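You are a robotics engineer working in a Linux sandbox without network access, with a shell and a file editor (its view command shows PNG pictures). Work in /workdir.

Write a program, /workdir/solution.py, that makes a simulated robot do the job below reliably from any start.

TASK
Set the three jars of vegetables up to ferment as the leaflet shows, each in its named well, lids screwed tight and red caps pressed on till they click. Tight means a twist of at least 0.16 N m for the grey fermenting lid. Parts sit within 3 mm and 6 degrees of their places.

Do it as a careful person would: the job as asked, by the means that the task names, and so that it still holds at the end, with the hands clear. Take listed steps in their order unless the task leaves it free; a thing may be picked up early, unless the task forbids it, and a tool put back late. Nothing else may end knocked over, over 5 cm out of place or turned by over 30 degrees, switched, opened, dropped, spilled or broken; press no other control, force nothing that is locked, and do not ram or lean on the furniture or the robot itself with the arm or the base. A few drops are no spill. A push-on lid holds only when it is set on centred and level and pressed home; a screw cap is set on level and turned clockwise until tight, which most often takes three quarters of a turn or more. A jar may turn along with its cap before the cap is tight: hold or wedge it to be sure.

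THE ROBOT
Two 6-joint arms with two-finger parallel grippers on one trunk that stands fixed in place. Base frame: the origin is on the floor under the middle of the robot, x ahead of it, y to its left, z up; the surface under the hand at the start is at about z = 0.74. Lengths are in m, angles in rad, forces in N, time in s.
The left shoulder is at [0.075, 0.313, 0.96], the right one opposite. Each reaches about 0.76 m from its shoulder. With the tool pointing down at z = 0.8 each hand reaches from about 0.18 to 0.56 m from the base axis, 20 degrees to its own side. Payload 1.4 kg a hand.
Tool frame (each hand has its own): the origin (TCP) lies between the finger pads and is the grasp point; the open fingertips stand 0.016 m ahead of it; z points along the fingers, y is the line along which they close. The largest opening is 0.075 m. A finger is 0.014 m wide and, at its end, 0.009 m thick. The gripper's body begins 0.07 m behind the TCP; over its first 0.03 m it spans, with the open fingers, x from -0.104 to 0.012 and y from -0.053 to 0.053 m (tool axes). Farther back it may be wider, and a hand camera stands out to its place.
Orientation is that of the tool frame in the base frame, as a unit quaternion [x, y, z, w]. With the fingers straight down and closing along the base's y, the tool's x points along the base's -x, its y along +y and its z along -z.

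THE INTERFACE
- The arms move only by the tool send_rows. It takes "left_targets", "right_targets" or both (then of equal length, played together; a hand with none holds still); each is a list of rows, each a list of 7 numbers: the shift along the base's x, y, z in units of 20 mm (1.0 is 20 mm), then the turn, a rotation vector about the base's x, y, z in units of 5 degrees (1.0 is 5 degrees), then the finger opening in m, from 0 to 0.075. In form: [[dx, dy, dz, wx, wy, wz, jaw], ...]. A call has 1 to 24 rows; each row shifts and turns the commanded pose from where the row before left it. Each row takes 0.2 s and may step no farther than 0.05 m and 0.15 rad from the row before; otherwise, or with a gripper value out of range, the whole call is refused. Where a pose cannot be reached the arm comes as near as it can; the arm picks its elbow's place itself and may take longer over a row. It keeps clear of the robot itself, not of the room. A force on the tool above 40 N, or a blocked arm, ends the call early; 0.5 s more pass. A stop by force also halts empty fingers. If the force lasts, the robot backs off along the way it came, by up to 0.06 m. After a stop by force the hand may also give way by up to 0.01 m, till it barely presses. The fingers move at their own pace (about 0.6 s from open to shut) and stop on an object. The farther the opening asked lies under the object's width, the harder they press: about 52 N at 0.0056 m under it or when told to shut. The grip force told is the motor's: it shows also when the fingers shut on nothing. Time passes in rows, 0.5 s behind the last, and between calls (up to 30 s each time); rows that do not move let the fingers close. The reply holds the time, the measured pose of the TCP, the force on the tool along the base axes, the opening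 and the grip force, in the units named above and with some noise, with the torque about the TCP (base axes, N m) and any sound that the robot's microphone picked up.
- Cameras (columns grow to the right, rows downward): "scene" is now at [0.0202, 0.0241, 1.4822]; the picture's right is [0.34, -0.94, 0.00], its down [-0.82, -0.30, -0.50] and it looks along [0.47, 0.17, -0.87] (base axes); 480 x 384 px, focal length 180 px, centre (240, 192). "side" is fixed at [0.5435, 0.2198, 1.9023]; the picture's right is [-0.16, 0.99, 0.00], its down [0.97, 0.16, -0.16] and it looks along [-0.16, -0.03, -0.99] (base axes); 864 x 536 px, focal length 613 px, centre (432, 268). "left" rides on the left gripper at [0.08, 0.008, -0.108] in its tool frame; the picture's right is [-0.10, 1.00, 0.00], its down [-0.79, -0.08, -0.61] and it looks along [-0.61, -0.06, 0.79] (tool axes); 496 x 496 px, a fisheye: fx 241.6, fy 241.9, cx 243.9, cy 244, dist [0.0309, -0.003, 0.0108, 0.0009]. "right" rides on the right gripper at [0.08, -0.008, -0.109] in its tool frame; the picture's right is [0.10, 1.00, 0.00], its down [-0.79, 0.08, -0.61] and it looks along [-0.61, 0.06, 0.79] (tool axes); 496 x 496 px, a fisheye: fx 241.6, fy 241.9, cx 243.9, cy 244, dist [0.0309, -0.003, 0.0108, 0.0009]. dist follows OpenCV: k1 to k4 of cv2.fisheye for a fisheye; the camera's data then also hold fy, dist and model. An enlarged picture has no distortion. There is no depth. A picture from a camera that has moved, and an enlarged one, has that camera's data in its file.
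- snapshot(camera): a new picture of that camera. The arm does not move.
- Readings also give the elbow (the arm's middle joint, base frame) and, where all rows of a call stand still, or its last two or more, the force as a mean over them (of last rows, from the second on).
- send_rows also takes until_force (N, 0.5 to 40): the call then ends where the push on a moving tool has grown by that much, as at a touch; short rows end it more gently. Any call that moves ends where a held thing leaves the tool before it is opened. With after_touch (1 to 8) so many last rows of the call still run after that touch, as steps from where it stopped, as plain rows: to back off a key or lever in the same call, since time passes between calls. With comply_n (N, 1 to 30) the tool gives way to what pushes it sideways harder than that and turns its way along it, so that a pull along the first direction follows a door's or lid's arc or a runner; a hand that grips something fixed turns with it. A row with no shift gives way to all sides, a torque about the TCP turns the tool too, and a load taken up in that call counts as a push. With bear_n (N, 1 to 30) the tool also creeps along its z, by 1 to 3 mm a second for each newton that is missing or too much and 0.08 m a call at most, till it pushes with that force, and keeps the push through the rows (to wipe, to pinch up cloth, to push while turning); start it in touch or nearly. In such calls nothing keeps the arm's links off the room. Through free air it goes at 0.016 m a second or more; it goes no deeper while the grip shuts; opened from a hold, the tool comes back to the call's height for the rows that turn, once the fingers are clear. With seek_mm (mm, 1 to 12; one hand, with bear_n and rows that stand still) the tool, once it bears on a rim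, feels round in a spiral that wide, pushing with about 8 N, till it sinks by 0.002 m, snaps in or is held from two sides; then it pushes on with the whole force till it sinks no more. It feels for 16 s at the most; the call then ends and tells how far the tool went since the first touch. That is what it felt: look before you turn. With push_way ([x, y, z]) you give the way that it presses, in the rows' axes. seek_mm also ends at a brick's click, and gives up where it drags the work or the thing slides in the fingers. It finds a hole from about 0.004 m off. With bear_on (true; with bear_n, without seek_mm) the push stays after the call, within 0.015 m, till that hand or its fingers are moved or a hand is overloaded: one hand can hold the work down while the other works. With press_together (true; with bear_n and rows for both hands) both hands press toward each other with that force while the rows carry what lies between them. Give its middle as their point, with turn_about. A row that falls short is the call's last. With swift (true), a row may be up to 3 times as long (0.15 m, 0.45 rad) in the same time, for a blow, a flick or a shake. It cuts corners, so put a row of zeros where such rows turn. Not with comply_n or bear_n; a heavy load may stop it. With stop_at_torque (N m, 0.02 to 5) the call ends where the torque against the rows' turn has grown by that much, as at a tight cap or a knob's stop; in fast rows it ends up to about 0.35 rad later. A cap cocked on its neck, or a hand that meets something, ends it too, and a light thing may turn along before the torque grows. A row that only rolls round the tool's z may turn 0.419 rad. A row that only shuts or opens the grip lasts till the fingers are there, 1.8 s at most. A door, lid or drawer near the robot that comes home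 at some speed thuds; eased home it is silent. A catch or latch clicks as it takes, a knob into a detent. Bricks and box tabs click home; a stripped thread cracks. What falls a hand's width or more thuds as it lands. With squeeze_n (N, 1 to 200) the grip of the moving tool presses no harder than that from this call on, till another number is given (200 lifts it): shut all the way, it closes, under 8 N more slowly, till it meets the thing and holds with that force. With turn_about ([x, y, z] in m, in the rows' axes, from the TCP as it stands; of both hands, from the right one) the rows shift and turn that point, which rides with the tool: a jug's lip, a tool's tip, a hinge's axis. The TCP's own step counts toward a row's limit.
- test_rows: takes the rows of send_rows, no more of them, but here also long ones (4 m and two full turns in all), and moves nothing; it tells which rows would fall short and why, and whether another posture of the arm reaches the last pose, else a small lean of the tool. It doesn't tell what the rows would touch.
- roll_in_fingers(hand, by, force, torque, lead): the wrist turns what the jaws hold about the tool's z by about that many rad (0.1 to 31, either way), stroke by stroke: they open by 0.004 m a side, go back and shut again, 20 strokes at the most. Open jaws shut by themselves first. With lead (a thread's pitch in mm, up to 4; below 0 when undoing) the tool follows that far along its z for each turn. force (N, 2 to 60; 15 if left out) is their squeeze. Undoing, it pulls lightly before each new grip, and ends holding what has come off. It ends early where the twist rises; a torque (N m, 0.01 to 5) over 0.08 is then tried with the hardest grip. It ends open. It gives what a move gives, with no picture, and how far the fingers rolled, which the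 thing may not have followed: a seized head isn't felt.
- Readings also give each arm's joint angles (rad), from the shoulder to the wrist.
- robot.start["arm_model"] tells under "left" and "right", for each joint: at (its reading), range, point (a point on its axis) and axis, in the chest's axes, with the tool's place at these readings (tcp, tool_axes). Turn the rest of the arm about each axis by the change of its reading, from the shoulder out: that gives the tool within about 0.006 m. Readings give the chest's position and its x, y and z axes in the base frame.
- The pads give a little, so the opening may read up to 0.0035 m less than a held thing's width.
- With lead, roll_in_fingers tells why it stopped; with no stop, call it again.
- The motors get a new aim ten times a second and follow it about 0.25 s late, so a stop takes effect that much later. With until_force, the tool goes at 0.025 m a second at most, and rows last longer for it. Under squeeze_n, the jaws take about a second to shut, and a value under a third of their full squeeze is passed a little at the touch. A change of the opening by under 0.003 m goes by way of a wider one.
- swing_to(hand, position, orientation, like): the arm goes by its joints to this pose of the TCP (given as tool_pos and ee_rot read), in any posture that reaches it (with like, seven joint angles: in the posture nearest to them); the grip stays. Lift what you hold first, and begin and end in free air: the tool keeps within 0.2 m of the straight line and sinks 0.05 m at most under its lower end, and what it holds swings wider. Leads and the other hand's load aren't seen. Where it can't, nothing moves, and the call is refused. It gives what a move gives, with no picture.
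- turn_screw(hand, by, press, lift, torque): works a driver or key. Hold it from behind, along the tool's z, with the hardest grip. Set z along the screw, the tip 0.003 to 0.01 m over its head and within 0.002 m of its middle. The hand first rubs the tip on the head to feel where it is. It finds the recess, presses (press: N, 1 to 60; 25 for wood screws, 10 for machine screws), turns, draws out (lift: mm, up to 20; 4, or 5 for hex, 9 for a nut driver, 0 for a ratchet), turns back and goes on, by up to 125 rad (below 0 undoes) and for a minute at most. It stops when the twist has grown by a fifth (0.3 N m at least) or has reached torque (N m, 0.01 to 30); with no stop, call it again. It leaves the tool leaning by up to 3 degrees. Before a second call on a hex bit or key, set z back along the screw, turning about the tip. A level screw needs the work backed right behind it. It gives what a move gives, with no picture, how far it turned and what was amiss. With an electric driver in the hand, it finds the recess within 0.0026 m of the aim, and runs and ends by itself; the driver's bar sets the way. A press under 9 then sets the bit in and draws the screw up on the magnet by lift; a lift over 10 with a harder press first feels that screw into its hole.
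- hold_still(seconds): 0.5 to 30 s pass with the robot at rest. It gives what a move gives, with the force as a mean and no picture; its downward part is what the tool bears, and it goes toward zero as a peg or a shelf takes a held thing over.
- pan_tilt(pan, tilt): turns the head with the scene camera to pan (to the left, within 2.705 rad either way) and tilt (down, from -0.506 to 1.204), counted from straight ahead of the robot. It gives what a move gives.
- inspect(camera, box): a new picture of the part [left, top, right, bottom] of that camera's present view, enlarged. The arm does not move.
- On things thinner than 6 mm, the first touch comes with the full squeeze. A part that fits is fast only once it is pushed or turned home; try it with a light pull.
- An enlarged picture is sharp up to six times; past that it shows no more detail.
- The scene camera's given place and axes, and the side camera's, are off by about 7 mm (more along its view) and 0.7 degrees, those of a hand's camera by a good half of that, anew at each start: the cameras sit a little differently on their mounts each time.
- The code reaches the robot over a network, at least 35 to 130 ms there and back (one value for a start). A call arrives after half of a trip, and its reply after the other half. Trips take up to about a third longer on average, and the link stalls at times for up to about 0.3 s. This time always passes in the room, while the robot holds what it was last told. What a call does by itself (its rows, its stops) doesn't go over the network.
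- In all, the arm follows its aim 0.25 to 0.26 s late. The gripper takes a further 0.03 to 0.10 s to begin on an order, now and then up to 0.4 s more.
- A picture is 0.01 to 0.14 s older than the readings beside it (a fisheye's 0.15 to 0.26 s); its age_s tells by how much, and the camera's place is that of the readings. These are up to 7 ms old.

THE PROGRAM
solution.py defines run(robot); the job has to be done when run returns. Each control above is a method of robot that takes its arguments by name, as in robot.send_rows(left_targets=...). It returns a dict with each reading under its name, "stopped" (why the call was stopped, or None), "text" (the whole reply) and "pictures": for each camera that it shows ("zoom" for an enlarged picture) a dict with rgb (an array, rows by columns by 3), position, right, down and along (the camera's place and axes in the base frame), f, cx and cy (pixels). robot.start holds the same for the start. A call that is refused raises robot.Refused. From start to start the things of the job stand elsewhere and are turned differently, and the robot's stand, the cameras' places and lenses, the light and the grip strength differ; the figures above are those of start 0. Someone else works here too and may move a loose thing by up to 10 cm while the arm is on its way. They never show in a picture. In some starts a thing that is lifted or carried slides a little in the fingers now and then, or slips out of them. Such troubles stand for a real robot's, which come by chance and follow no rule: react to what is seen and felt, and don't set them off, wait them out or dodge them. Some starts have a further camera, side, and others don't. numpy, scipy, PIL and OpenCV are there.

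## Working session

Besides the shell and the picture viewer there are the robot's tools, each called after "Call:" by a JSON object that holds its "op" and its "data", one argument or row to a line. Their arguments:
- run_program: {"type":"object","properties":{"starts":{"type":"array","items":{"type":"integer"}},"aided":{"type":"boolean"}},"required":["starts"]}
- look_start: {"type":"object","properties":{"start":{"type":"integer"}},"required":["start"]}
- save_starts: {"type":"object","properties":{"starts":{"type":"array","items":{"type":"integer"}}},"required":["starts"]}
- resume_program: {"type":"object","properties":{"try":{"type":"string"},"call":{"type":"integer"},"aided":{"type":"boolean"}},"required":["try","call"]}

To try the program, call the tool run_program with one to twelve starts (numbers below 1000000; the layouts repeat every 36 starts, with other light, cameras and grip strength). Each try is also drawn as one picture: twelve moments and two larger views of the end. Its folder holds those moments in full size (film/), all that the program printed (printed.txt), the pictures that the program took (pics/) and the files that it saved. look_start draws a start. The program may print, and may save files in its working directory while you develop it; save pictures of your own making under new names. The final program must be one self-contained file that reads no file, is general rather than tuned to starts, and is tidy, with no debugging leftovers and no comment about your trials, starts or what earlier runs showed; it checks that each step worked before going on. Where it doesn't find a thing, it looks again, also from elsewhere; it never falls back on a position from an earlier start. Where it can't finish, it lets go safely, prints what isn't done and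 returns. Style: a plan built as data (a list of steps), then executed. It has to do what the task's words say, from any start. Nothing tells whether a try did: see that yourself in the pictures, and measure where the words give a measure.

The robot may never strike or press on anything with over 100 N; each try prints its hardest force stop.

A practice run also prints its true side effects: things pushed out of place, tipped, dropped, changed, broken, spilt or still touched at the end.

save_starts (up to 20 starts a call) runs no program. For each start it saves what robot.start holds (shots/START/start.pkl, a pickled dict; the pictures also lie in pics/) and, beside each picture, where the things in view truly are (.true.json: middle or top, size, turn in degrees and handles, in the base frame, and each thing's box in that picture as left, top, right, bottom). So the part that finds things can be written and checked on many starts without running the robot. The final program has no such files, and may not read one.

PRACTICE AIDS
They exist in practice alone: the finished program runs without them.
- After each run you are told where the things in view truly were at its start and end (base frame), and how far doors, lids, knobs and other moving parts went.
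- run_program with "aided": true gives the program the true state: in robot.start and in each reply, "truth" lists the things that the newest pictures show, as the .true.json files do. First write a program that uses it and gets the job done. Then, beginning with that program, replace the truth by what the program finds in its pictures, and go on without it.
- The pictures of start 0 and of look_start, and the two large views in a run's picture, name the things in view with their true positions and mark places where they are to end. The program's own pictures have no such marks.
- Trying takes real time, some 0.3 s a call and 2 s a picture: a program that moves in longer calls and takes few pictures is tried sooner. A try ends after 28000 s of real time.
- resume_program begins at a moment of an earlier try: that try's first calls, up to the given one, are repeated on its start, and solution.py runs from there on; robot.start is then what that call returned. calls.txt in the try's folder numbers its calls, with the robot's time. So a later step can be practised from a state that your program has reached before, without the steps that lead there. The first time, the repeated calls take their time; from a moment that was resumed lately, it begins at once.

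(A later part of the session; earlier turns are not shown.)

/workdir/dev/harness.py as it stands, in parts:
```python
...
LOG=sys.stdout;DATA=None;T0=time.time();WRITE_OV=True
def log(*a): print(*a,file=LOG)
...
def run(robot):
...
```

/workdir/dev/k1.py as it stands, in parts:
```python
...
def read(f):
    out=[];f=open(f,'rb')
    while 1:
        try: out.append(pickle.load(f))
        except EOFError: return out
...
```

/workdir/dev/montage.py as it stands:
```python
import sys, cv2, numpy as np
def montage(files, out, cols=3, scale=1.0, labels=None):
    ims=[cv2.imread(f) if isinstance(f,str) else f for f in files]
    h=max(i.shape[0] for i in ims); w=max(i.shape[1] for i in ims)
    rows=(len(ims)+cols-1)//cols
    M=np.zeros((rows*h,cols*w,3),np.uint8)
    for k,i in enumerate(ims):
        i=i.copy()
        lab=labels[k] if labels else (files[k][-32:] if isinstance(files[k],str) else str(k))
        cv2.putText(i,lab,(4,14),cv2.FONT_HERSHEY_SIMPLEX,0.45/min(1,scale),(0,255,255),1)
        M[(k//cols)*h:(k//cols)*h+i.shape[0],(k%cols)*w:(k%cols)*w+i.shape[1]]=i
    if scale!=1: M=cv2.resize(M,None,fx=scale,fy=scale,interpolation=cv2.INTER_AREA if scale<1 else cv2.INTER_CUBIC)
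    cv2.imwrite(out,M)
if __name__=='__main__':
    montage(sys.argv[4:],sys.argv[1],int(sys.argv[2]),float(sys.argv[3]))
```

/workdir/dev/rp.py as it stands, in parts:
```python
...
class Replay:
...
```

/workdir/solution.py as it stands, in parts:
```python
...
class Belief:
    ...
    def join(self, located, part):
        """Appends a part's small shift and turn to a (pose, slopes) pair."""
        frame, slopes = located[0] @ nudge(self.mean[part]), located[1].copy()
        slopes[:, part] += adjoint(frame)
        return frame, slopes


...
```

```bash
cd /workdir/dev; cat harness.py; cat build.py; cat rp.py; wc -l src/*
```

```text
# ======================= dev harness
import os,sys,time,traceback,pickle
np.set_printoptions(precision=4,suppress=True,linewidth=170)
LOG=sys.stdout;DATA=None;T0=time.time();WRITE_OV=True
def log(*a): print(*a,file=LOG)
def f1(v,k=1e3): return '['+' '.join('%.1f'%(x*k) for x in np.ravel(v))+']'
def canvas(v,scale=1,gamma=1): return cv2.resize((255*(v.image[:,:,::-1]/255)**gamma).astype(np.uint8),None,fx=scale,fy=scale,interpolation=cv2.INTER_CUBIC)
def dots(im,px,scale=1,col=(0,255,0),r=.8):
    for x,y in (px+.5)*scale-.5:
        if abs(x)<5000 and abs(y)<5000: cv2.circle(im,(int(x*16),int(y*16)),int(16*r),col,-1,cv2.LINE_AA,4)
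    return im
class Counter:
    def __init__(s,robot,n=0): s.robot=robot;s.start=robot.start;s.Refused=robot.Refused;s.n=n;s.truth={};s.last=None
    def __getattr__(s,n):
        if n.startswith('__'): raise AttributeError(n)
        def f(**k):
            r=getattr(s.robot,n)(**k);s.n+=1;s.last=r
            if r.get('truth') and r.get('pictures'): s.truth=r['truth']
            if DATA:
                d=dict(r);d['pictures']={c:{a:b for a,b in p.items() if a!='rgb'} for c,p in r.get('pictures',{}).items()}
                pickle.dump((s.n,n,k,d),DATA);DATA.flush()
            for line in r.get('text','').split('\n'):
                if any(w in line.lower() for w in('sound','click','thud','crack','heard','stopped','short','reach','left the')): log('   TEXT',s.n,line[:300])
            return r
        return f
OWN={}
class Pick(pickle.Pickler):
    def persistent_id(s,o):
        if isinstance(o,Counter): return 'robot'
        if isinstance(o,type) and o.__module__==Counter.__module__ and o.__name__ in globals(): return 'cls '+o.__name__
    def reducer_override(s,o):
        if isinstance(o,View): return (object.__new__,(View,),{k:v for k,v in o.__dict__.items() if k in('focal','centre','fisheye','told','size')})
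        if type(o).__module__==Counter.__module__ and isinstance(o,Exception): return (type(o),(str(o),))
        return NotImplemented
def dump(o,f): Pick(open(f,'wb')).dump(o)
def undump(f,robot):
    u=pickle.Unpickler(open(f,'rb'));u.persistent_load=lambda i:robot if i=='robot' else globals()[i[4:]];return u.load()
def overlay(S,look,scale=1,only=None):
    im=canvas(look.view,scale,.8);m=cv2.resize(look.view.open,None,fx=scale,fy=scale)<128;im[m]=im[m]*.75;P=S.placed()
    for t,F in P:
        if (only and t not in only) or t.kind in('rack','leaflet') and only: continue
        r=S.visible_outline(look,t.shape,F,[e for e in P if e[0] is not t])[0]
        if len(r): dots(im,look.view.project(look.local(carry(F,r[::2,:3]))),scale,r=.6)
    return im
def wrap(cls,name):
    def deco(f):
        old=getattr(cls,name);setattr(cls,name,lambda s,*a,**k:f(old,s,*a,**k))
    return deco
NOTE=[]
@wrap(Sight,'absorb')
def _(old,s,look,seen,slopes,fit,*a):
    NOTE.append(fit);return old(s,look,seen,slopes,fit,*a)
def true_of(s,t):
    c=[x for x in (s.robot.truth or []) if x['name'].split()[-1]==t.kind and norm(np.array(x['centre'])-t.middle)<.03]
    return min(c,key=lambda x:norm(np.array(x['centre'])-t.middle)) if c else None
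@wrap(Sight,'observe')
def _(old,s,look,things):
    out=[];m=s.measure
    def meas(look,t,placed):
        NOTE.clear();v=m(look,t,placed)
        if v is not None:
            e=f'{t.kind[:3]}:'+('MISS' if not v else '%.2f'%NOTE[-1].share)
            if v and (len(things)<5 or norm(NOTE[-1].twist[:3])>.003): e+=f1(t.frame[:3,:3]@NOTE[-1].twist[:3])
            out.append(e)
        elif len(things)<5: out.append(f'{t.kind[:3]}:none')
        return v
    s.measure=meas
    try: v=old(s,look,things)
    finally: del s.measure
    tr=''
    if len(things)<5:
        for t in things:
            x=t.is_known() and true_of(s,t)
            if x: tr+=f" {t.kind[:3]}{'*' if t.in_hand() else ''}-true{f1(t.middle-x['centre'])} lean {lean(t.frame)/DEG:.1f}/{x['tilt']}"
    log(f'  look {s.robot.n}',' '.join(out),tr)
    if WRITE_OV: cv2.imwrite(f'ov/{s.robot.n:04d}.jpg',overlay(s,look,1,things if len(things)<5 else None))
    return v
@wrap(Sight,'lose')
def _(old,s,t):
    if t.known: log('  LOSE',t.kind,f1(t.middle))
    return old(s,t)
@wrap(Sight,'adopt')
def _(old,s,look,t):
    old(s,look,t);x=true_of(s,t);log('  FOUND',t.kind,f1(t.middle),'lean %.0f'%(lean(t.frame)/DEG),'share %.2f'%NOTE[-1].share,x and f1(t.middle-x['centre']))
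@wrap(Sight,'survey')
def _(old,s):
    old(s);log('  SURVEY missing',[t.kind for t in s.things if not t.known])
@wrap(Arm,'drive')
def _(old,s,path,free=True,press=0.):
    try: old(s,path,free,press)
    finally:
        T=chain(s.side,np.array([path[-1],s.joints]))[2];r=s.reply;h=''
        if s.held and not free:
            x=tru_(s.robot,s.held);h=f' foot {s.held.frame[2,3]*1e3:.1f} true {x}'
            if s.held.kind=='lid': h+=' jar %s'%(tru_(s.robot,s.held,'jar',.08),)
        log(f"  drv {s.robot.n} {s.side[0]} n{len(path)} at{f1(s.frame[:3,3])} miss{f1((T[1]-T[0])[:3,3])} F{f1(r[s.side+'_wrist_force'],1)} Tz {s.felt()[1][2]:.2f} w {s.opening*1e3:.1f}",'' if free else f'p{np.max(press):.0f}',h)
def tru_(robot,thing,kind=None,d=.03):
    c=[x for x in (robot.last or {}).get('truth') or [] if x['name'].split()[-1]==(kind or thing.kind) and norm(np.array(x['centre'])-thing.middle)<d]
    c.sort(key=lambda x:norm(np.array(x['centre'])-thing.middle))
    return c and ' '.join('%.0f'%v for v in (*np.array(c[0]['centre'])*1e3,c[0]['yaw'],c[0]['tilt']))
@wrap(Arm,'grip')
def _(old,s,*a,**k):
    p=s.frame;r=old(s,*a,**k);log(f"  grip {s.robot.n} {a} -> {s.opening*1e3:.1f} f {s.reply[s.side+'_finger_force']} moved{f1((s.frame-p)[:3,3])}");return r
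@wrap(Worker,'pick')
def _(old,s,m):
    z=m.grasp[:3,2];log(f'PICK {m.thing.kind} {m.arm.side} at{f1(m.thing.middle)} cost {m.cost:.2f} tilt {np.arccos(-z[2])/DEG:.0f} short {m.part.short} spot {m.spot}');return old(s,m)
@wrap(Worker,'attempt')
def _(old,s,step):
    if DATA: dump((s,PLAN),f'ck_{s.robot.n:04d}.pkl')
    log(f"STEP {step} {'(recover)' if s.trouble else ''} try {step.tries} call {s.robot.n} cpu {time.process_time():.0f} wall {time.time()-T0:.0f}")
    return old(s,step)
for _n in('fit','recover','look_round','make_room'):
    @wrap(Worker,_n)
    def _(old,s,*a):
        try: return old(s,*a)
        except Exception as e:
            log('TROUBLE',repr(e),'at',[f'{f.name}:{f.lineno}' for f in traceback.extract_tb(e.__traceback__) if f.name not in('_','<lambda>')])
            if not isinstance(e,Trouble): log(traceback.format_exc())
            raise
def report(W):
    S=W.sight
    for v in VEGETABLES:
        o=[]
        for k in PARTS:
            t=W.sitting(k,v)
            if t:
                x,b=true_of(S,t),true_of(S,t.parent);r=inverse(t.parent.frame)@t.frame
                o.append(f"{k} est{f1(r[:3,3]-PARTS[k].seat*UP)}"+(f" true{f1(np.array(x['centre'])-b['centre'])} t{x['tilt']}" if x and b else ''))
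        log('END',v,' | '.join(o))
def run(robot):
    global LOG,DATA,PLAN
    LOG=open('log.txt','w',buffering=1);DATA=open('replies.pkl','wb');os.makedirs('ov',exist_ok=True)
    d=dict(robot.start);pickle.dump(d,open('start.pkl','wb'))
    import builtins;globals()['print']=lambda *a,**k:log('PRINT',*a)
    PLAN,worker=make_plan(),Worker(Counter(robot))
    PLAN=PLAN_FILTER(PLAN)
    try:
        HOOK(worker)
        while step:=worker.next_step(PLAN):
            worker.attempt(step)
            if time.time()-T0>WALL_LIMIT: log('WALL LIMIT');break
        worker.finish()
    except BaseException: log(traceback.format_exc());builtins.print('CRASH')
    dump((worker,PLAN),f'ck_{worker.robot.n:04d}.pkl');report(worker)
    undone=[str(step) for step in PLAN if step.kind and not worker.is_done(step)]
    log('UNDONE',undone,'calls',worker.robot.n,f'cpu {time.process_time():.0f} wall {time.time()-T0:.0f}');builtins.print('undone',len(undone))
PLAN_FILTER=lambda p:p
HOOK=lambda w:None
WALL_LIMIT=6000
import glob,sys
s=''.join(open(f).read().rstrip('\n')+'\n\n\n' for f in sorted(glob.glob('/workdir/dev/src/*.py'))).rstrip('\n')+'\n'
if len(sys.argv)>1 and sys.argv[1]!='final':
    s+=open('/workdir/dev/harness.py').read()+''.join(open(f).read() for f in sys.argv[2:])
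open('/workdir/solution.py','w').write(s);compile(s,'solution.py','exec');print(len(s.split('\n')),'lines')
"""offline: load sources + harness, replay a run from a checkpoint"""
import glob,os,json,pickle,types
os.environ.setdefault('OMP_NUM_THREADS','1')
for _f in [os.environ['CODE']] if 'CODE' in os.environ else sorted(glob.glob('/workdir/dev/src/*.py'))+['/workdir/dev/harness.py']: exec(compile(open(_f).read(),_f,'exec'))
from montage import montage
WRITE_OV=False
class Refused(Exception): pass
class End(BaseException): pass
def rundir(r): return glob.glob(f'/workdir/runs/{r}')[0] if not r.startswith('/') else r
def replies(run):
    out={};f=open(rundir(run)+'/replies.pkl','rb')
    while True:
        try: n,name,k,d=pickle.load(f)
        except EOFError: return out
        out[n]=name,k,d
def picfiles(run,R=None):
    R=R or replies(run);fs=sorted((f for f in glob.glob(rundir(run)+'/pics/*.png') if '/000_' not in f),key=lambda f:int(f.split('/')[-1].split('_')[0]))
    ns=[n for n in R if R[n][0] in('snapshot','inspect')];assert len(fs)==len(ns),(len(fs),len(ns));return dict(zip(ns,fs))
class Replay:
    Refused=Refused
    def __init__(s,run,n=0,until=10**9): s.run=rundir(run);s.start=pickle.load(open(s.run+'/start.pkl','rb'));s.R=replies(run);s.n=n;s.until=until;s.files=picfiles(run,s.R)
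    def reply(s,n):
        name,k,d=s.R[n];d=dict(d);d['pictures']={c:dict(p,rgb=cv2.imread(s.files[n])[:,:,::-1].copy()) for c,p in d['pictures'].items() if name in('snapshot','inspect')};return d
    def __getattr__(s,name):
        if name.startswith('__'): raise AttributeError(name)
        def f(**k):
            if s.n>=s.until or s.n+1 not in s.R: raise End('end')
            if s.R[s.n+1][0]!=name: raise End(f'diverged at {s.n+1}: {name} vs {s.R[s.n+1][0]}')
            s.n+=1;return s.reply(s.n)
        return f
def checkpoints(run): return sorted(int(f[-8:-4]) for f in glob.glob(rundir(run)+'/ck_*.pkl'))
def restore(run,n,until=10**9):
    return undump(f'{rundir(run)}/ck_{n:04d}.pkl',Counter(Replay(run,n,until),n))
def replay(run,until,frm=None,quiet=False):
    """worker just before call until+1"""
    global LOG
    n=max(c for c in checkpoints(run) if c<=(until-1 if frm is None else frm));W,plan=restore(run,n,until);old=LOG
    if quiet: LOG=open(os.devnull,'w')
    try:
        while step:=W.next_step(plan): W.attempt(step)
    except End as e:
        if str(e)!='end': print(e)
    LOG=old;return W
   163 src/00_geometry.py
   192 src/10_shapes.py
   154 src/20_view.py
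   171 src/30_belief.py
   465 src/40_sight.py
   166 src/50_arm.py
   311 src/60_planner.py
   514 src/70_job.py
  2136 total
```

```bash
cd /workdir/dev; python - <<'E'
s=open('harness.py').read()
s=s.replace("def log(*a): print(*a,file=LOG)","def log(*a): LOG.write(' '.join(map(str,a))+'\\n')")
open('harness.py','w').write(s)
E
python build.py dev
cat > smoke.py <<'E'
import sys,os,tempfile
sys.path.insert(0,'/workdir/dev')
import rp
d=tempfile.mkdtemp();os.chdir(d)
import types
m=types.ModuleType('solution');sys.modules['solution']=m
exec(compile(open('/workdir/solution.py').read(),'solution.py','exec'),m.__dict__)
try: m.run(rp.Replay(sys.argv[1] if len(sys.argv)>1 else '021_start1'))
except rp.End as e: print('END',e)
if os.path.exists('log.txt'): print(open('log.txt').read()[-2500:])
E
timeout 500 python smoke.py
```

```text
2288 lines
CRASH
undone 17
                                                         ~^^^^^^^^^^^^^^
  File "solution.py", line 2253, in _
    try: return old(s,*a)
                ~~~^^^^^^
  File "solution.py", line 2081, in recover
    self.look_round()
    ~~~~~~~~~~~~~~~^^
  File "solution.py", line 2185, in <lambda>
    old=getattr(cls,name);setattr(cls,name,lambda s,*a,**k:f(old,s,*a,**k))
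                                                           ~^^^^^^^^^^^^^^
  File "solution.py", line 2253, in _
    try: return old(s,*a)
                ~~~^^^^^^
  File "solution.py", line 1746, in look_round
    self.park(arm)
    ~~~~~~~~~^^^^^
  File "solution.py", line 1718, in park
    arm.travel([goal] if self.sight.table is None else self.planner.route(arm, goal, np.inf))
    ~~~~~~~~~~^^^^^^^^^^^^^^^^^^^^^^^^^^^^^^^^^^^^^^^^^^^^^^^^^^^^^^^^^^^^^^^^^^^^^^^^^^^^^^^
  File "solution.py", line 1250, in travel
    self.drive(self.paced(corners, pace))
    ~~~~~~~~~~^^^^^^^^^^^^^^^^^^^^^^^^^^^
  File "solution.py", line 2185, in <lambda>
    old=getattr(cls,name);setattr(cls,name,lambda s,*a,**k:f(old,s,*a,**k))
                                                           ~^^^^^^^^^^^^^^
  File "solution.py", line 2228, in _
    try: old(s,path,free,press)
         ~~~^^^^^^^^^^^^^^^^^^^
  File "solution.py", line 1230, in drive
    self.send(self.aim_for(np.r_[ramp, commands[1:], commands[-1:]]))
    ~~~~~~~~~^^^^^^^^^^^^^^^^^^^^^^^^^^^^^^^^^^^^^^^^^^^^^^^^^^^^^^^^
  File "solution.py", line 1174, in send
    self.reply = self.robot.send_rows(**{self.side + "_targets": rows.round(7).tolist()})
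                 ~~~~~~~~~~~~~~~~~~~~^^^^^^^^^^^^^^^^^^^^^^^^^^^^^^^^^^^^^^^^^^^^^^^^^^^^
  File "solution.py", line 2155, in f
    r=getattr(s.robot,n)(**k);s.n+=1;s.last=r
  File "/workdir/dev/rp.py", line 28, in f
    if s.R[s.n+1][0]!=name: raise End(f'diverged at {s.n+1}: {name} vs {s.R[s.n+1][0]}')
                            ^^^^^^^^^^^^^^^^^^^^^^^^^^^^^^^^^^^^^^^^^^^^^^^^^^^^^^^^^^^^
rp.End: diverged at 53: send_rows vs snapshot

END kraut jar est[0.3 0.3 0.2]
END beet 
END carrot 
UNDONE ['jar for the beet', 'jar for the carrot', 'weight for the kraut', 'weight for the beet', 'weight for the carrot', 'lid for the kraut', 'lid for the beet', 'lid for the carrot', 'airlock for the kraut', 'airlock for the beet', 'airlock for the carrot', 'float for the kraut', 'float for the beet', 'float for the carrot', 'cap for the kraut', 'cap for the beet', 'cap for the carrot'] calls 52 cpu 25 wall 24
```

Call:
{"op": "run_program", "data": {
  "starts": [1,2,4,5,6,8,9,12,15,10],
  "aided": true
}}

```text
start 1: the program ran to its end; ended at 1060 s after 604 calls; force stops 0; side effects: none; picture: runs/023_start1/film.png
truly, at the start (base frame, m): fermenting jar stand middle [0.37, 0.265, 0.754], turned -90.0 degrees; kraut jar middle [0.449, 0.627, 0.792], turned 95.0 degrees; stoneware weight middle [0.424, 0.702, 0.755], turned -159.0 degrees; clear airlock middle [0.657, -0.016, 0.774], turned -82.0 degrees; yellow airlock float middle [0.49, 0.318, 0.755], turned 17.0 degrees; beet jar middle [0.383, 0.525, 0.792], turned 171.0 degrees; stoneware weight middle [0.291, 0.534, 0.755], turned 131.0 degrees; clear airlock middle [0.4, -0.2, 0.774], turned 3.0 degrees; yellow airlock float middle [0.468, -0.134, 0.755], turned -5.0 degrees;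 carrot jar middle [0.539, 0.713, 0.792], turned 138.0 degrees; stoneware weight middle [0.348, 0.642, 0.755], turned -25.0 degrees; clear airlock middle [0.342, -0.116, 0.774], turned 47.0 degrees; yellow airlock float middle [0.566, -0.199, 0.755], turned 170.0 degrees; grey fermenting lid middle [0.492, 0.444, 0.754], turned 9.0 degrees; red airlock cap middle [0.469, 0.251, 0.746], turned -18.0 degrees; grey fermenting lid middle [0.601, 0.603, 0.754], turned -46.0 degrees
truly, at the end (base frame, m): fermenting jar stand middle [0.37, 0.265, 0.754], turned -90.0 degrees; kraut jar middle [0.369, 0.366, 0.802], turned 21.0 degrees; stoneware weight middle [0.372, 0.168, 0.837], turned 103.0 degrees; clear airlock middle [0.372, 0.167, 0.889], turned -65.0 degrees; yellow airlock float middle [0.37, 0.366, 0.895], turned 27.0 degrees; beet jar middle [0.369, 0.266, 0.802], turned 103.0 degrees; stoneware weight middle [0.369, 0.266, 0.837], turned 54.0 degrees; clear airlock middle [0.369, 0.266, 0.889], turned 52.0 degrees; yellow airlock float middle [0.37, 0.267, 0.895], turned 36.0 degrees; carrot jar middle [0.372, 0.167, 0.802], turned 54.0 degrees; stoneware weight middle [0.368, 0.367, 0.837], turned -117.0 degrees; clear airlock middle [0.369, 0.366, 0.889], turned 115.0 degrees; yellow airlock float middle [0.372, 0.165, 0.895], turned -143.0 degrees; grey fermenting lid middle [0.369, 0.366, 0.856], turned -43.0 degrees; red airlock cap middle [0.369, 0.266, 0.92], turned 43.0 degrees; grey fermenting lid middle [0.372, 0.167, 0.856], turned -125.0 degrees
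undone 0

start 2: the program ran to its end; ended at 1074 s after 614 calls; force stops 0; side effects: none; picture: runs/023_start2/film.png
truly, at the start (base frame, m): fermenting jar stand middle [0.317, 0.197, 0.754], turned -92.0 degrees; kraut jar middle [0.445, 0.501, 0.792], turned -134.0 degrees; stoneware weight middle [0.418, 0.619, 0.755], turned -17.0 degrees; clear airlock middle [0.561, -0.223, 0.774], turned 111.0 degrees; yellow airlock float middle [0.234, 0.207, 0.755], turned -167.0 degrees; beet jar middle [0.533, 0.493, 0.792], turned -176.0 degrees; stoneware weight middle [0.64, 0.567, 0.755], turned 136.0 degrees; clear airlock middle [0.327, -0.274, 0.774], turned 175.0 degrees; yellow airlock float middle [0.409, -0.004, 0.755], turned 115.0 degrees; carrot jar middle [0.257, 0.587, 0.792], turned 81.0 degrees; stoneware weight middle [0.337, 0.424, 0.755], turned 76.0 degrees; clear airlock middle [0.27, -0.191, 0.774], turned -90.0 degrees; yellow airlock float middle [0.26, 0.012, 0.755], turned 112.0 degrees; grey fermenting lid middle [0.449, 0.281, 0.754], turned -73.0 degrees; red airlock cap middle [0.307, -0.063, 0.746], turned -65.0 degrees; grey fermenting lid middle [0.426, 0.195, 0.754], turned 85.0 degrees
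truly, at the end (base frame, m): fermenting jar stand middle [0.317, 0.197, 0.754], turned -92.0 degrees; kraut jar middle [0.321, 0.296, 0.802], turned 150.0 degrees; stoneware weight middle [0.319, 0.198, 0.837], turned -139.0 degrees; clear airlock middle [0.313, 0.097, 0.889], turned 161.0 degrees; yellow airlock float middle [0.322, 0.295, 0.895], turned -138.0 degrees; beet jar middle [0.319, 0.198, 0.802], turned 80.0 degrees; stoneware weight middle [0.311, 0.098, 0.837], turned 59.0 degrees; clear airlock middle [0.319, 0.198, 0.889], turned -125.0 degrees; yellow airlock float middle [0.314, 0.099, 0.895], turned 102.0 degrees; carrot jar middle [0.313, 0.098, 0.802], turned -54.0 degrees; stoneware weight middle [0.32, 0.297, 0.837], turned 3.0 degrees; clear airlock middle [0.321, 0.296, 0.889], turned -23.0 degrees; yellow airlock float middle [0.32, 0.198, 0.895], turned 152.0 degrees; grey fermenting lid middle [0.319, 0.198, 0.856], turned -119.0 degrees; red airlock cap middle [0.321, 0.296, 0.92], turned -10.0 degrees; grey fermenting lid middle [0.313, 0.098, 0.856], turned 84.0 degrees
undone 0

start 4: the program ran to its end; ended at 1010 s after 584 calls; force stops 0; side effects: none; picture: runs/023_start4/film.png
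truly, at the start (base frame, m): fermenting jar stand middle [0.37, 0.165, 0.754], turned -90.0 degrees; kraut jar middle [0.462, 0.512, 0.792], turned 173.0 degrees; stoneware weight middle [0.372, 0.364, 0.755], turned 78.0 degrees; clear airlock middle [0.529, 0.026, 0.774], turned -43.0 degrees; yellow airlock float middle [0.302, -0.2, 0.755], turned -74.0 degrees; beet jar middle [0.476, 0.401, 0.792], turned 146.0 degrees; stoneware weight middle [0.278, 0.228, 0.755], turned 104.0 degrees; clear airlock middle [0.7, -0.105, 0.774], turned 41.0 degrees; yellow airlock float middle [0.386, -0.285, 0.755], turned -20.0 degrees; carrot jar middle [0.384, 0.607, 0.792], turned 141.0 degrees; stoneware weight middle [0.358, 0.465, 0.755], turned -120.0 degrees; clear airlock middle [0.628, -0.128, 0.774], turned 144.0 degrees; yellow airlock float middle [0.465, -0.188, 0.755], turned 137.0 degrees; grey fermenting lid middle [0.588, 0.46, 0.754], turned -177.0 degrees; red airlock cap middle [0.356, -0.048, 0.746], turned -8.0 degrees; grey fermenting lid middle [0.473, 0.141, 0.754], turned -109.0 degrees
truly, at the end (base frame, m): fermenting jar stand middle [0.37, 0.165, 0.754], turned -90.0 degrees; kraut jar middle [0.369, 0.266, 0.802], turned 106.0 degrees; stoneware weight middle [0.367, 0.167, 0.837], turned 17.0 degrees; clear airlock middle [0.369, 0.266, 0.889], turned -20.0 degrees; yellow airlock float middle [0.369, 0.267, 0.895], turned -15.0 degrees; beet jar middle [0.369, 0.167, 0.802], turned 80.0 degrees; stoneware weight middle [0.368, 0.068, 0.837], turned 134.0 degrees; clear airlock middle [0.368, 0.067, 0.889], turned 38.0 degrees; yellow airlock float middle [0.367, 0.167, 0.895], turned 36.0 degrees; carrot jar middle [0.368, 0.067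, 0.802], turned 36.0 degrees; stoneware weight middle [0.367, 0.267, 0.837], turned 174.0 degrees; clear airlock middle [0.369, 0.167, 0.889], turned -176.0 degrees; yellow airlock float middle [0.368, 0.068, 0.895], turned 173.0 degrees; grey fermenting lid middle [0.368, 0.067, 0.856], turned 105.0 degrees; red airlock cap middle [0.369, 0.266, 0.92], turned 34.0 degrees; grey fermenting lid middle [0.369, 0.167, 0.856], turned -97.0 degrees
undone 0

start 5: the program ran to its end; ended at 1416 s after 770 calls; force stops 0; side effects: none; picture: runs/023_start5/film.png
truly, at the start (base frame, m): fermenting jar stand middle [0.359, 0.192, 0.754], turned -89.0 degrees; kraut jar middle [0.3, 0.587, 0.792], turned 154.0 degrees; stoneware weight middle [0.293, 0.463, 0.755], turned 65.0 degrees; clear airlock middle [0.395, -0.081, 0.757], turned -98.0 degrees; yellow airlock float middle [0.388, -0.121, 0.755], turned 95.0 degrees; beet jar middle [0.53, 0.641, 0.792], turned 72.0 degrees; stoneware weight middle [0.371, 0.685, 0.755], turned -158.0 degrees; clear airlock middle [0.407, -0.272, 0.774], turned 39.0 degrees; yellow airlock float middle [0.248, -0.121, 0.755], turned 175.0 degrees; carrot jar middle [0.412, 0.533, 0.792], turned 104.0 degrees; stoneware weight middle [0.292, 0.388, 0.755], turned -153.0 degrees; clear airlock middle [0.311, -0.171, 0.774], turned -158.0 degrees; yellow airlock float middle [0.517, -0.267, 0.755], turned 55.0 degrees; grey fermenting lid middle [0.413, 0.41, 0.754], turned -54.0 degrees; red airlock cap middle [0.262, 0.056, 0.746], turned -11.0 degrees; grey fermenting lid middle [0.479, 0.192, 0.754], turned 34.0 degrees
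truly, at the end (base frame, m): fermenting jar stand middle [0.359, 0.192, 0.754], turned -89.0 degrees; kraut jar middle [0.355, 0.294, 0.802], turned 58.0 degrees; stoneware weight middle [0.36, 0.195, 0.837], turned -44.0 degrees; clear airlock middle [0.395, -0.081, 0.757], turned -98.0 degrees; yellow airlock float middle [0.359, 0.194, 0.895], turned 127.0 degrees; beet jar middle [0.359, 0.194, 0.802], turned -27.0 degrees; stoneware weight middle [0.354, 0.295, 0.837], turned 104.0 degrees; clear airlock middle [0.359, 0.193, 0.889], turned 125.0 degrees; yellow airlock float middle [0.354, 0.294, 0.895], turned -119.0 degrees; carrot jar middle [0.36, 0.094, 0.802], turned -11.0 degrees; stoneware weight middle [0.359, 0.096, 0.837], turned 99.0 degrees; clear airlock middle [0.354, 0.294, 0.889], turned -97.0 degrees; yellow airlock float middle [0.517, -0.267, 0.755], turned 55.0 degrees; grey fermenting lid middle [0.355, 0.294, 0.856], turned -118.0 degrees; red airlock cap middle [0.354, 0.294, 0.92], turned 46.0 degrees; grey fermenting lid middle [0.36, 0.094, 0.856], turned 5.0 degrees
undone 3

start 6: the program ran to its end; ended at 1063 s after 610 calls; force stops 0; side effects: none; picture: runs/023_start6/film.png
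truly, at the start (base frame, m): fermenting jar stand middle [0.442, 0.196, 0.754], turned -85.0 degrees; kraut jar middle [0.42, 0.572, 0.792], turned 98.0 degrees; stoneware weight middle [0.567, 0.438, 0.755], turned 56.0 degrees; clear airlock middle [0.407, -0.016, 0.774], turned 74.0 degrees; yellow airlock float middle [0.661, -0.096, 0.755], turned -124.0 degrees; beet jar middle [0.42, 0.444, 0.792], turned -113.0 degrees; stoneware weight middle [0.647, 0.553, 0.755], turned -56.0 degrees; clear airlock middle [0.474, -0.171, 0.774], turned 66.0 degrees; yellow airlock float middle [0.367, -0.213, 0.755], turned 136.0 degrees; carrot jar middle [0.531, 0.541, 0.792], turned 34.0 degrees; stoneware weight middle [0.333, 0.628, 0.755], turned -96.0 degrees; clear airlock middle [0.49, 0.002, 0.774], turned 8.0 degrees; yellow airlock float middle [0.404, -0.161, 0.755], turned 1.0 degrees; grey fermenting lid middle [0.575, 0.322, 0.754], turned -68.0 degrees; red airlock cap middle [0.31, 0.136, 0.746], turned -46.0 degrees; grey fermenting lid middle [0.58, 0.161, 0.754], turned 19.0 degrees
truly, at the end (base frame, m): fermenting jar stand middle [0.442, 0.196, 0.754], turned -85.0 degrees; kraut jar middle [0.432, 0.295, 0.802], turned 35.0 degrees; stoneware weight middle [0.443, 0.199, 0.837], turned -6.0 degrees; clear airlock middle [0.432, 0.296, 0.889], turned 105.0 degrees; yellow airlock float middle [0.452, 0.099, 0.895], turned -98.0 degrees; beet jar middle [0.443, 0.198, 0.802], turned -174.0 degrees; stoneware weight middle [0.452, 0.099, 0.837], turned -131.0 degrees; clear airlock middle [0.451, 0.099, 0.889], turned 96.0 degrees; yellow airlock float middle [0.442, 0.197, 0.895], turned 179.0 degrees; carrot jar middle [0.451, 0.098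, 0.802], turned -48.0 degrees; stoneware weight middle [0.431, 0.296, 0.837], turned -173.0 degrees; clear airlock middle [0.443, 0.197, 0.889], turned 28.0 degrees; yellow airlock float middle [0.431, 0.296, 0.895], turned 50.0 degrees; grey fermenting lid middle [0.432, 0.295, 0.856], turned -79.0 degrees; red airlock cap middle [0.432, 0.296, 0.92], turned -13.0 degrees; grey fermenting lid middle [0.443, 0.198, 0.856], turned 23.0 degrees
undone 0

start 8: the program ran to its end; ended at 1076 s after 607 calls; force stops 0; side effects: none; picture: runs/023_start8/film.png
truly, at the start (base frame, m): fermenting jar stand middle [0.313, 0.157, 0.754], turned 88.0 degrees; kraut jar middle [0.389, 0.633, 0.792], turned -68.0 degrees; stoneware weight middle [0.284, 0.37, 0.755], turned 26.0 degrees; clear airlock middle [0.641, -0.174, 0.774], turned 20.0 degrees; yellow airlock float middle [0.341, -0.04, 0.755], turned -59.0 degrees; beet jar middle [0.563, 0.501, 0.792], turned -60.0 degrees; stoneware weight middle [0.495, 0.332, 0.755], turned 83.0 degrees; clear airlock middle [0.483, 0.138, 0.774], turned 165.0 degrees; yellow airlock float middle [0.384, -0.258, 0.755], turned -166.0 degrees; carrot jar middle [0.362, 0.426, 0.792], turned -90.0 degrees; stoneware weight middle [0.472, 0.495, 0.755], turned 44.0 degrees; clear airlock middle [0.566, -0.293, 0.774], turned -158.0 degrees; yellow airlock float middle [0.31, -0.366, 0.755], turned -9.0 degrees; grey fermenting lid middle [0.447, 0.233, 0.754], turned -142.0 degrees; red airlock cap middle [0.481, 0.015, 0.746], turned 79.0 degrees; grey fermenting lid middle [0.342, -0.147, 0.754], turned 67.0 degrees
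truly, at the end (base frame, m): fermenting jar stand middle [0.313, 0.157, 0.754], turned 88.0 degrees; kraut jar middle [0.311, 0.058, 0.802], turned 175.0 degrees; stoneware weight middle [0.315, 0.259, 0.837], turned -56.0 degrees; clear airlock middle [0.315, 0.26, 0.889], turned 97.0 degrees; yellow airlock float middle [0.311, 0.058, 0.895], turned -59.0 degrees; beet jar middle [0.311, 0.159, 0.802], turned -139.0 degrees; stoneware weight middle [0.311, 0.059, 0.837], turned 8.0 degrees; clear airlock middle [0.311, 0.058, 0.889], turned 142.0 degrees; yellow airlock float middle [0.311, 0.159, 0.895], turned -118.0 degrees; carrot jar middle [0.315, 0.259, 0.802], turned -148.0 degrees; stoneware weight middle [0.312, 0.159, 0.837], turned -40.0 degrees; clear airlock middle [0.311, 0.159, 0.889], turned -104.0 degrees; yellow airlock float middle [0.317, 0.26, 0.895], turned 91.0 degrees; grey fermenting lid middle [0.311, 0.159, 0.856], turned -158.0 degrees; red airlock cap middle [0.311, 0.058, 0.92], turned 68.0 degrees; grey fermenting lid middle [0.311, 0.058, 0.856], turned 46.0 degrees
undone 0

start 9: the program ran to its end; ended at 1426 s after 785 calls; force stops 0; side effects: none; picture: runs/023_start9/film.png
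truly, at the start (base frame, m): fermenting jar stand middle [0.482, 0.117, 0.754], turned -89.0 degrees; kraut jar middle [0.748, 0.387, 0.792], turned 84.0 degrees; stoneware weight middle [0.388, 0.282, 0.755], turned 90.0 degrees; clear airlock middle [0.607, 0.147, 0.774], turned -28.0 degrees; yellow airlock float middle [0.576, 0.096, 0.755], turned 84.0 degrees; beet jar middle [0.536, 0.366, 0.792], turned -84.0 degrees; stoneware weight middle [0.579, 0.275, 0.755], turned -59.0 degrees; clear airlock middle [0.797, -0.182, 0.774], turned -80.0 degrees; yellow airlock float middle [0.527, -0.22, 0.755], turned 117.0 degrees; carrot jar middle [0.632, 0.375, 0.792], turned 86.0 degrees; stoneware weight middle [0.419, 0.592, 0.755], turned -129.0 degrees; clear airlock middle [0.578, -0.399, 0.774], turned 151.0 degrees; yellow airlock float middle [0.392, -0.327, 0.755], turned 135.0 degrees; grey fermenting lid middle [0.518, 0.586, 0.754], turned 103.0 degrees; red airlock cap middle [0.733, -0.185, 0.746], turned 105.0 degrees; grey fermenting lid middle [0.476, -0.14, 0.754], turned -14.0 degrees
truly, at the end (base frame, m): fermenting jar stand middle [0.482, 0.117, 0.754], turned -89.0 degrees; kraut jar middle [0.481, 0.218, 0.802], turned 24.0 degrees; stoneware weight middle [0.482, 0.017, 0.837], turned 2.0 degrees; clear airlock middle [0.48, 0.218, 0.889], turned -31.0 degrees; yellow airlock float middle [0.481, 0.22, 0.895], turned 154.0 degrees; beet jar middle [0.481, 0.119, 0.802], turned -160.0 degrees; stoneware weight middle [0.48, 0.219, 0.837], turned -93.0 degrees; clear airlock middle [0.482, 0.018, 0.889], turned -15.0 degrees; yellow airlock float middle [0.481, 0.017, 0.895], turned 145.0 degrees; carrot jar middle [0.482, 0.018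, 0.802], turned 2.0 degrees; stoneware weight middle [0.48, 0.12, 0.837], turned 123.0 degrees; clear airlock middle [0.481, 0.119, 0.889], turned -144.0 degrees; yellow airlock float middle [0.479, 0.12, 0.895], turned -164.0 degrees; grey fermenting lid middle [0.481, 0.218, 0.856], turned 34.0 degrees; red airlock cap middle [0.482, 0.018, 0.92], turned 138.0 degrees; grey fermenting lid middle [0.481, 0.119, 0.856], turned -26.0 degrees
undone 0

start 12: the program ran to its end; ended at 1064 s after 612 calls; force stops 0; side effects: none; picture: runs/023_start12/film.png
truly, at the start (base frame, m): fermenting jar stand middle [0.397, 0.183, 0.754], turned -69.0 degrees; kraut jar middle [0.678, 0.562, 0.792], turned 103.0 degrees; stoneware weight middle [0.433, 0.447, 0.755], turned -96.0 degrees; clear airlock middle [0.569, -0.011, 0.774], turned 93.0 degrees; yellow airlock float middle [0.347, -0.284, 0.755], turned -101.0 degrees; beet jar middle [0.505, 0.44, 0.792], turned -99.0 degrees; stoneware weight middle [0.487, 0.622, 0.755], turned -82.0 degrees; clear airlock middle [0.378, -0.128, 0.774], turned -175.0 degrees; yellow airlock float middle [0.558, 0.098, 0.755], turned -65.0 degrees; carrot jar middle [0.593, 0.394, 0.792], turned 1.0 degrees; stoneware weight middle [0.417, 0.382, 0.755], turned -176.0 degrees; clear airlock middle [0.44, -0.113, 0.774], turned 75.0 degrees; yellow airlock float middle [0.426, -0.236, 0.755], turned 113.0 degrees; grey fermenting lid middle [0.415, 0.541, 0.754], turned -113.0 degrees; red airlock cap middle [0.579, 0.197, 0.746], turned -160.0 degrees; grey fermenting lid middle [0.783, 0.373, 0.754], turned 28.0 degrees
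truly, at the end (base frame, m): fermenting jar stand middle [0.397, 0.183, 0.754], turned -70.0 degrees; kraut jar middle [0.361, 0.278, 0.802], turned 80.0 degrees; stoneware weight middle [0.36, 0.279, 0.837], turned -149.0 degrees; clear airlock middle [0.43, 0.091, 0.889], turned 80.0 degrees; yellow airlock float middle [0.431, 0.09, 0.895], turned -55.0 degrees; beet jar middle [0.396, 0.184, 0.802], turned -159.0 degrees; stoneware weight middle [0.429, 0.092, 0.837], turned -172.0 degrees; clear airlock middle [0.361, 0.278, 0.889], turned -111.0 degrees; yellow airlock float middle [0.362, 0.277, 0.895], turned -47.0 degrees; carrot jar middle [0.43, 0.09, 0.802], turned -65.0 degrees; stoneware weight middle [0.394, 0.184, 0.837], turned 130.0 degrees; clear airlock middle [0.396, 0.184, 0.889], turned 103.0 degrees; yellow airlock float middle [0.396, 0.185, 0.895], turned 148.0 degrees; grey fermenting lid middle [0.361, 0.278, 0.856], turned -176.0 degrees; red airlock cap middle [0.361, 0.278, 0.92], turned -152.0 degrees; grey fermenting lid middle [0.43, 0.09, 0.856], turned -28.0 degrees
undone 0

start 15: the program ran to its end; ended at 1138 s after 656 calls; force stops 0; side effects: none; picture: runs/023_start15/film.png
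truly, at the start (base frame, m): fermenting jar stand middle [0.424, 0.257, 0.754], turned -92.0 degrees; kraut jar middle [0.416, 0.545, 0.792], turned -159.0 degrees; stoneware weight middle [0.41, 0.467, 0.755], turned -93.0 degrees; clear airlock middle [0.697, -0.043, 0.774], turned -133.0 degrees; yellow airlock float middle [0.585, -0.177, 0.755], turned -121.0 degrees; beet jar middle [0.576, 0.465, 0.792], turned 150.0 degrees; stoneware weight middle [0.492, 0.527, 0.755], turned -2.0 degrees; clear airlock middle [0.713, -0.17, 0.774], turned -147.0 degrees; yellow airlock float middle [0.639, -0.129, 0.755], turned 24.0 degrees; carrot jar middle [0.763, 0.562, 0.792], turned -21.0 degrees; stoneware weight middle [0.452, 0.669, 0.755], turned -156.0 degrees; clear airlock middle [0.353, -0.008, 0.774], turned -138.0 degrees; yellow airlock float middle [0.398, 0.056, 0.755], turned -171.0 degrees; grey fermenting lid middle [0.557, 0.353, 0.754], turned -20.0 degrees; red airlock cap middle [0.33, 0.242, 0.746], turned 73.0 degrees; grey fermenting lid middle [0.53, 0.181, 0.754], turned -153.0 degrees
truly, at the end (base frame, m): fermenting jar stand middle [0.424, 0.257, 0.754], turned -92.0 degrees; kraut jar middle [0.426, 0.358, 0.802], turned 147.0 degrees; stoneware weight middle [0.42, 0.256, 0.837], turned -152.0 degrees; clear airlock middle [0.421, 0.158, 0.889], turned -114.0 degrees; yellow airlock float middle [0.423, 0.256, 0.895], turned -98.0 degrees; beet jar middle [0.422, 0.256, 0.802], turned 100.0 degrees; stoneware weight middle [0.424, 0.358, 0.837], turned -48.0 degrees; clear airlock middle [0.422, 0.256, 0.889], turned -103.0 degrees; yellow airlock float middle [0.422, 0.157, 0.895], turned 66.0 degrees; carrot jar middle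 [0.421, 0.158, 0.802], turned -82.0 degrees; stoneware weight middle [0.421, 0.157, 0.837], turned 113.0 degrees; clear airlock middle [0.425, 0.358, 0.889], turned -83.0 degrees; yellow airlock float middle [0.425, 0.358, 0.895], turned -126.0 degrees; grey fermenting lid middle [0.422, 0.256, 0.856], turned -104.0 degrees; red airlock cap middle [0.422, 0.256, 0.92], turned -176.0 degrees; grey fermenting lid middle [0.421, 0.158, 0.856], turned 113.0 degrees
undone 0

start 10: the program ran to its end; ended at 12 s after 6 calls; force stops 0; side effects: none; picture: runs/023_start10/film.png
truly, at the start (base frame, m): fermenting jar stand middle [0.315, 0.06, 0.754], turned -93.0 degrees; kraut jar middle [0.479, 0.512, 0.792], turned -91.0 degrees; stoneware weight middle [0.428, 0.154, 0.755], turned -101.0 degrees; clear airlock middle [0.687, -0.229, 0.774], turned 174.0 degrees; yellow airlock float middle [0.272, -0.236, 0.755], turned 50.0 degrees; beet jar middle [0.352, 0.339, 0.792], turned -38.0 degrees; stoneware weight middle [0.308, 0.258, 0.755], turned 7.0 degrees; clear airlock middle [0.321, -0.297, 0.774], turned 79.0 degrees; yellow airlock float middle [0.463, -0.084, 0.755], turned -90.0 degrees; carrot jar middle [0.516, 0.354, 0.792], turned -90.0 degrees; stoneware weight middle [0.369, 0.466, 0.755], turned -56.0 degrees; clear airlock middle [0.317, -0.415, 0.774], turned -125.0 degrees; yellow airlock float middle [0.474, -0.377, 0.755], turned 82.0 degrees; grey fermenting lid middle [0.484, 0.253, 0.754], turned 165.0 degrees; red airlock cap middle [0.387, -0.301, 0.746], turned 32.0 degrees; grey fermenting lid middle [0.434, -0.002, 0.754], turned -6.0 degrees
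truly, at the end (base frame, m): fermenting jar stand middle [0.315, 0.06, 0.754], turned -93.0 degrees; kraut jar middle [0.479, 0.512, 0.792], turned -91.0 degrees; stoneware weight middle [0.428, 0.154, 0.755], turned -101.0 degrees; clear airlock middle [0.687, -0.229, 0.774], turned 174.0 degrees; yellow airlock float middle [0.272, -0.236, 0.755], turned 50.0 degrees; beet jar middle [0.352, 0.339, 0.792], turned -38.0 degrees; stoneware weight middle [0.308, 0.258, 0.755], turned 7.0 degrees; clear airlock middle [0.321, -0.297, 0.774], turned 79.0 degrees; yellow airlock float middle [0.463, -0.084, 0.755], turned -90.0 degrees; carrot jar middle [0.516, 0.354, 0.792], turned -90.0 degrees; stoneware weight middle [0.369, 0.466, 0.755], turned -56.0 degrees; clear airlock middle [0.317, -0.415, 0.774], turned -125.0 degrees; yellow airlock float middle [0.474, -0.377, 0.755], turned 82.0 degrees; grey fermenting lid middle [0.484, 0.253, 0.754], turned 165.0 degrees; red airlock cap middle [0.387, -0.301, 0.746], turned 32.0 degrees; grey fermenting lid middle [0.434, -0.002, 0.754], turned -6.0 degrees
CRASH
undone 18
```

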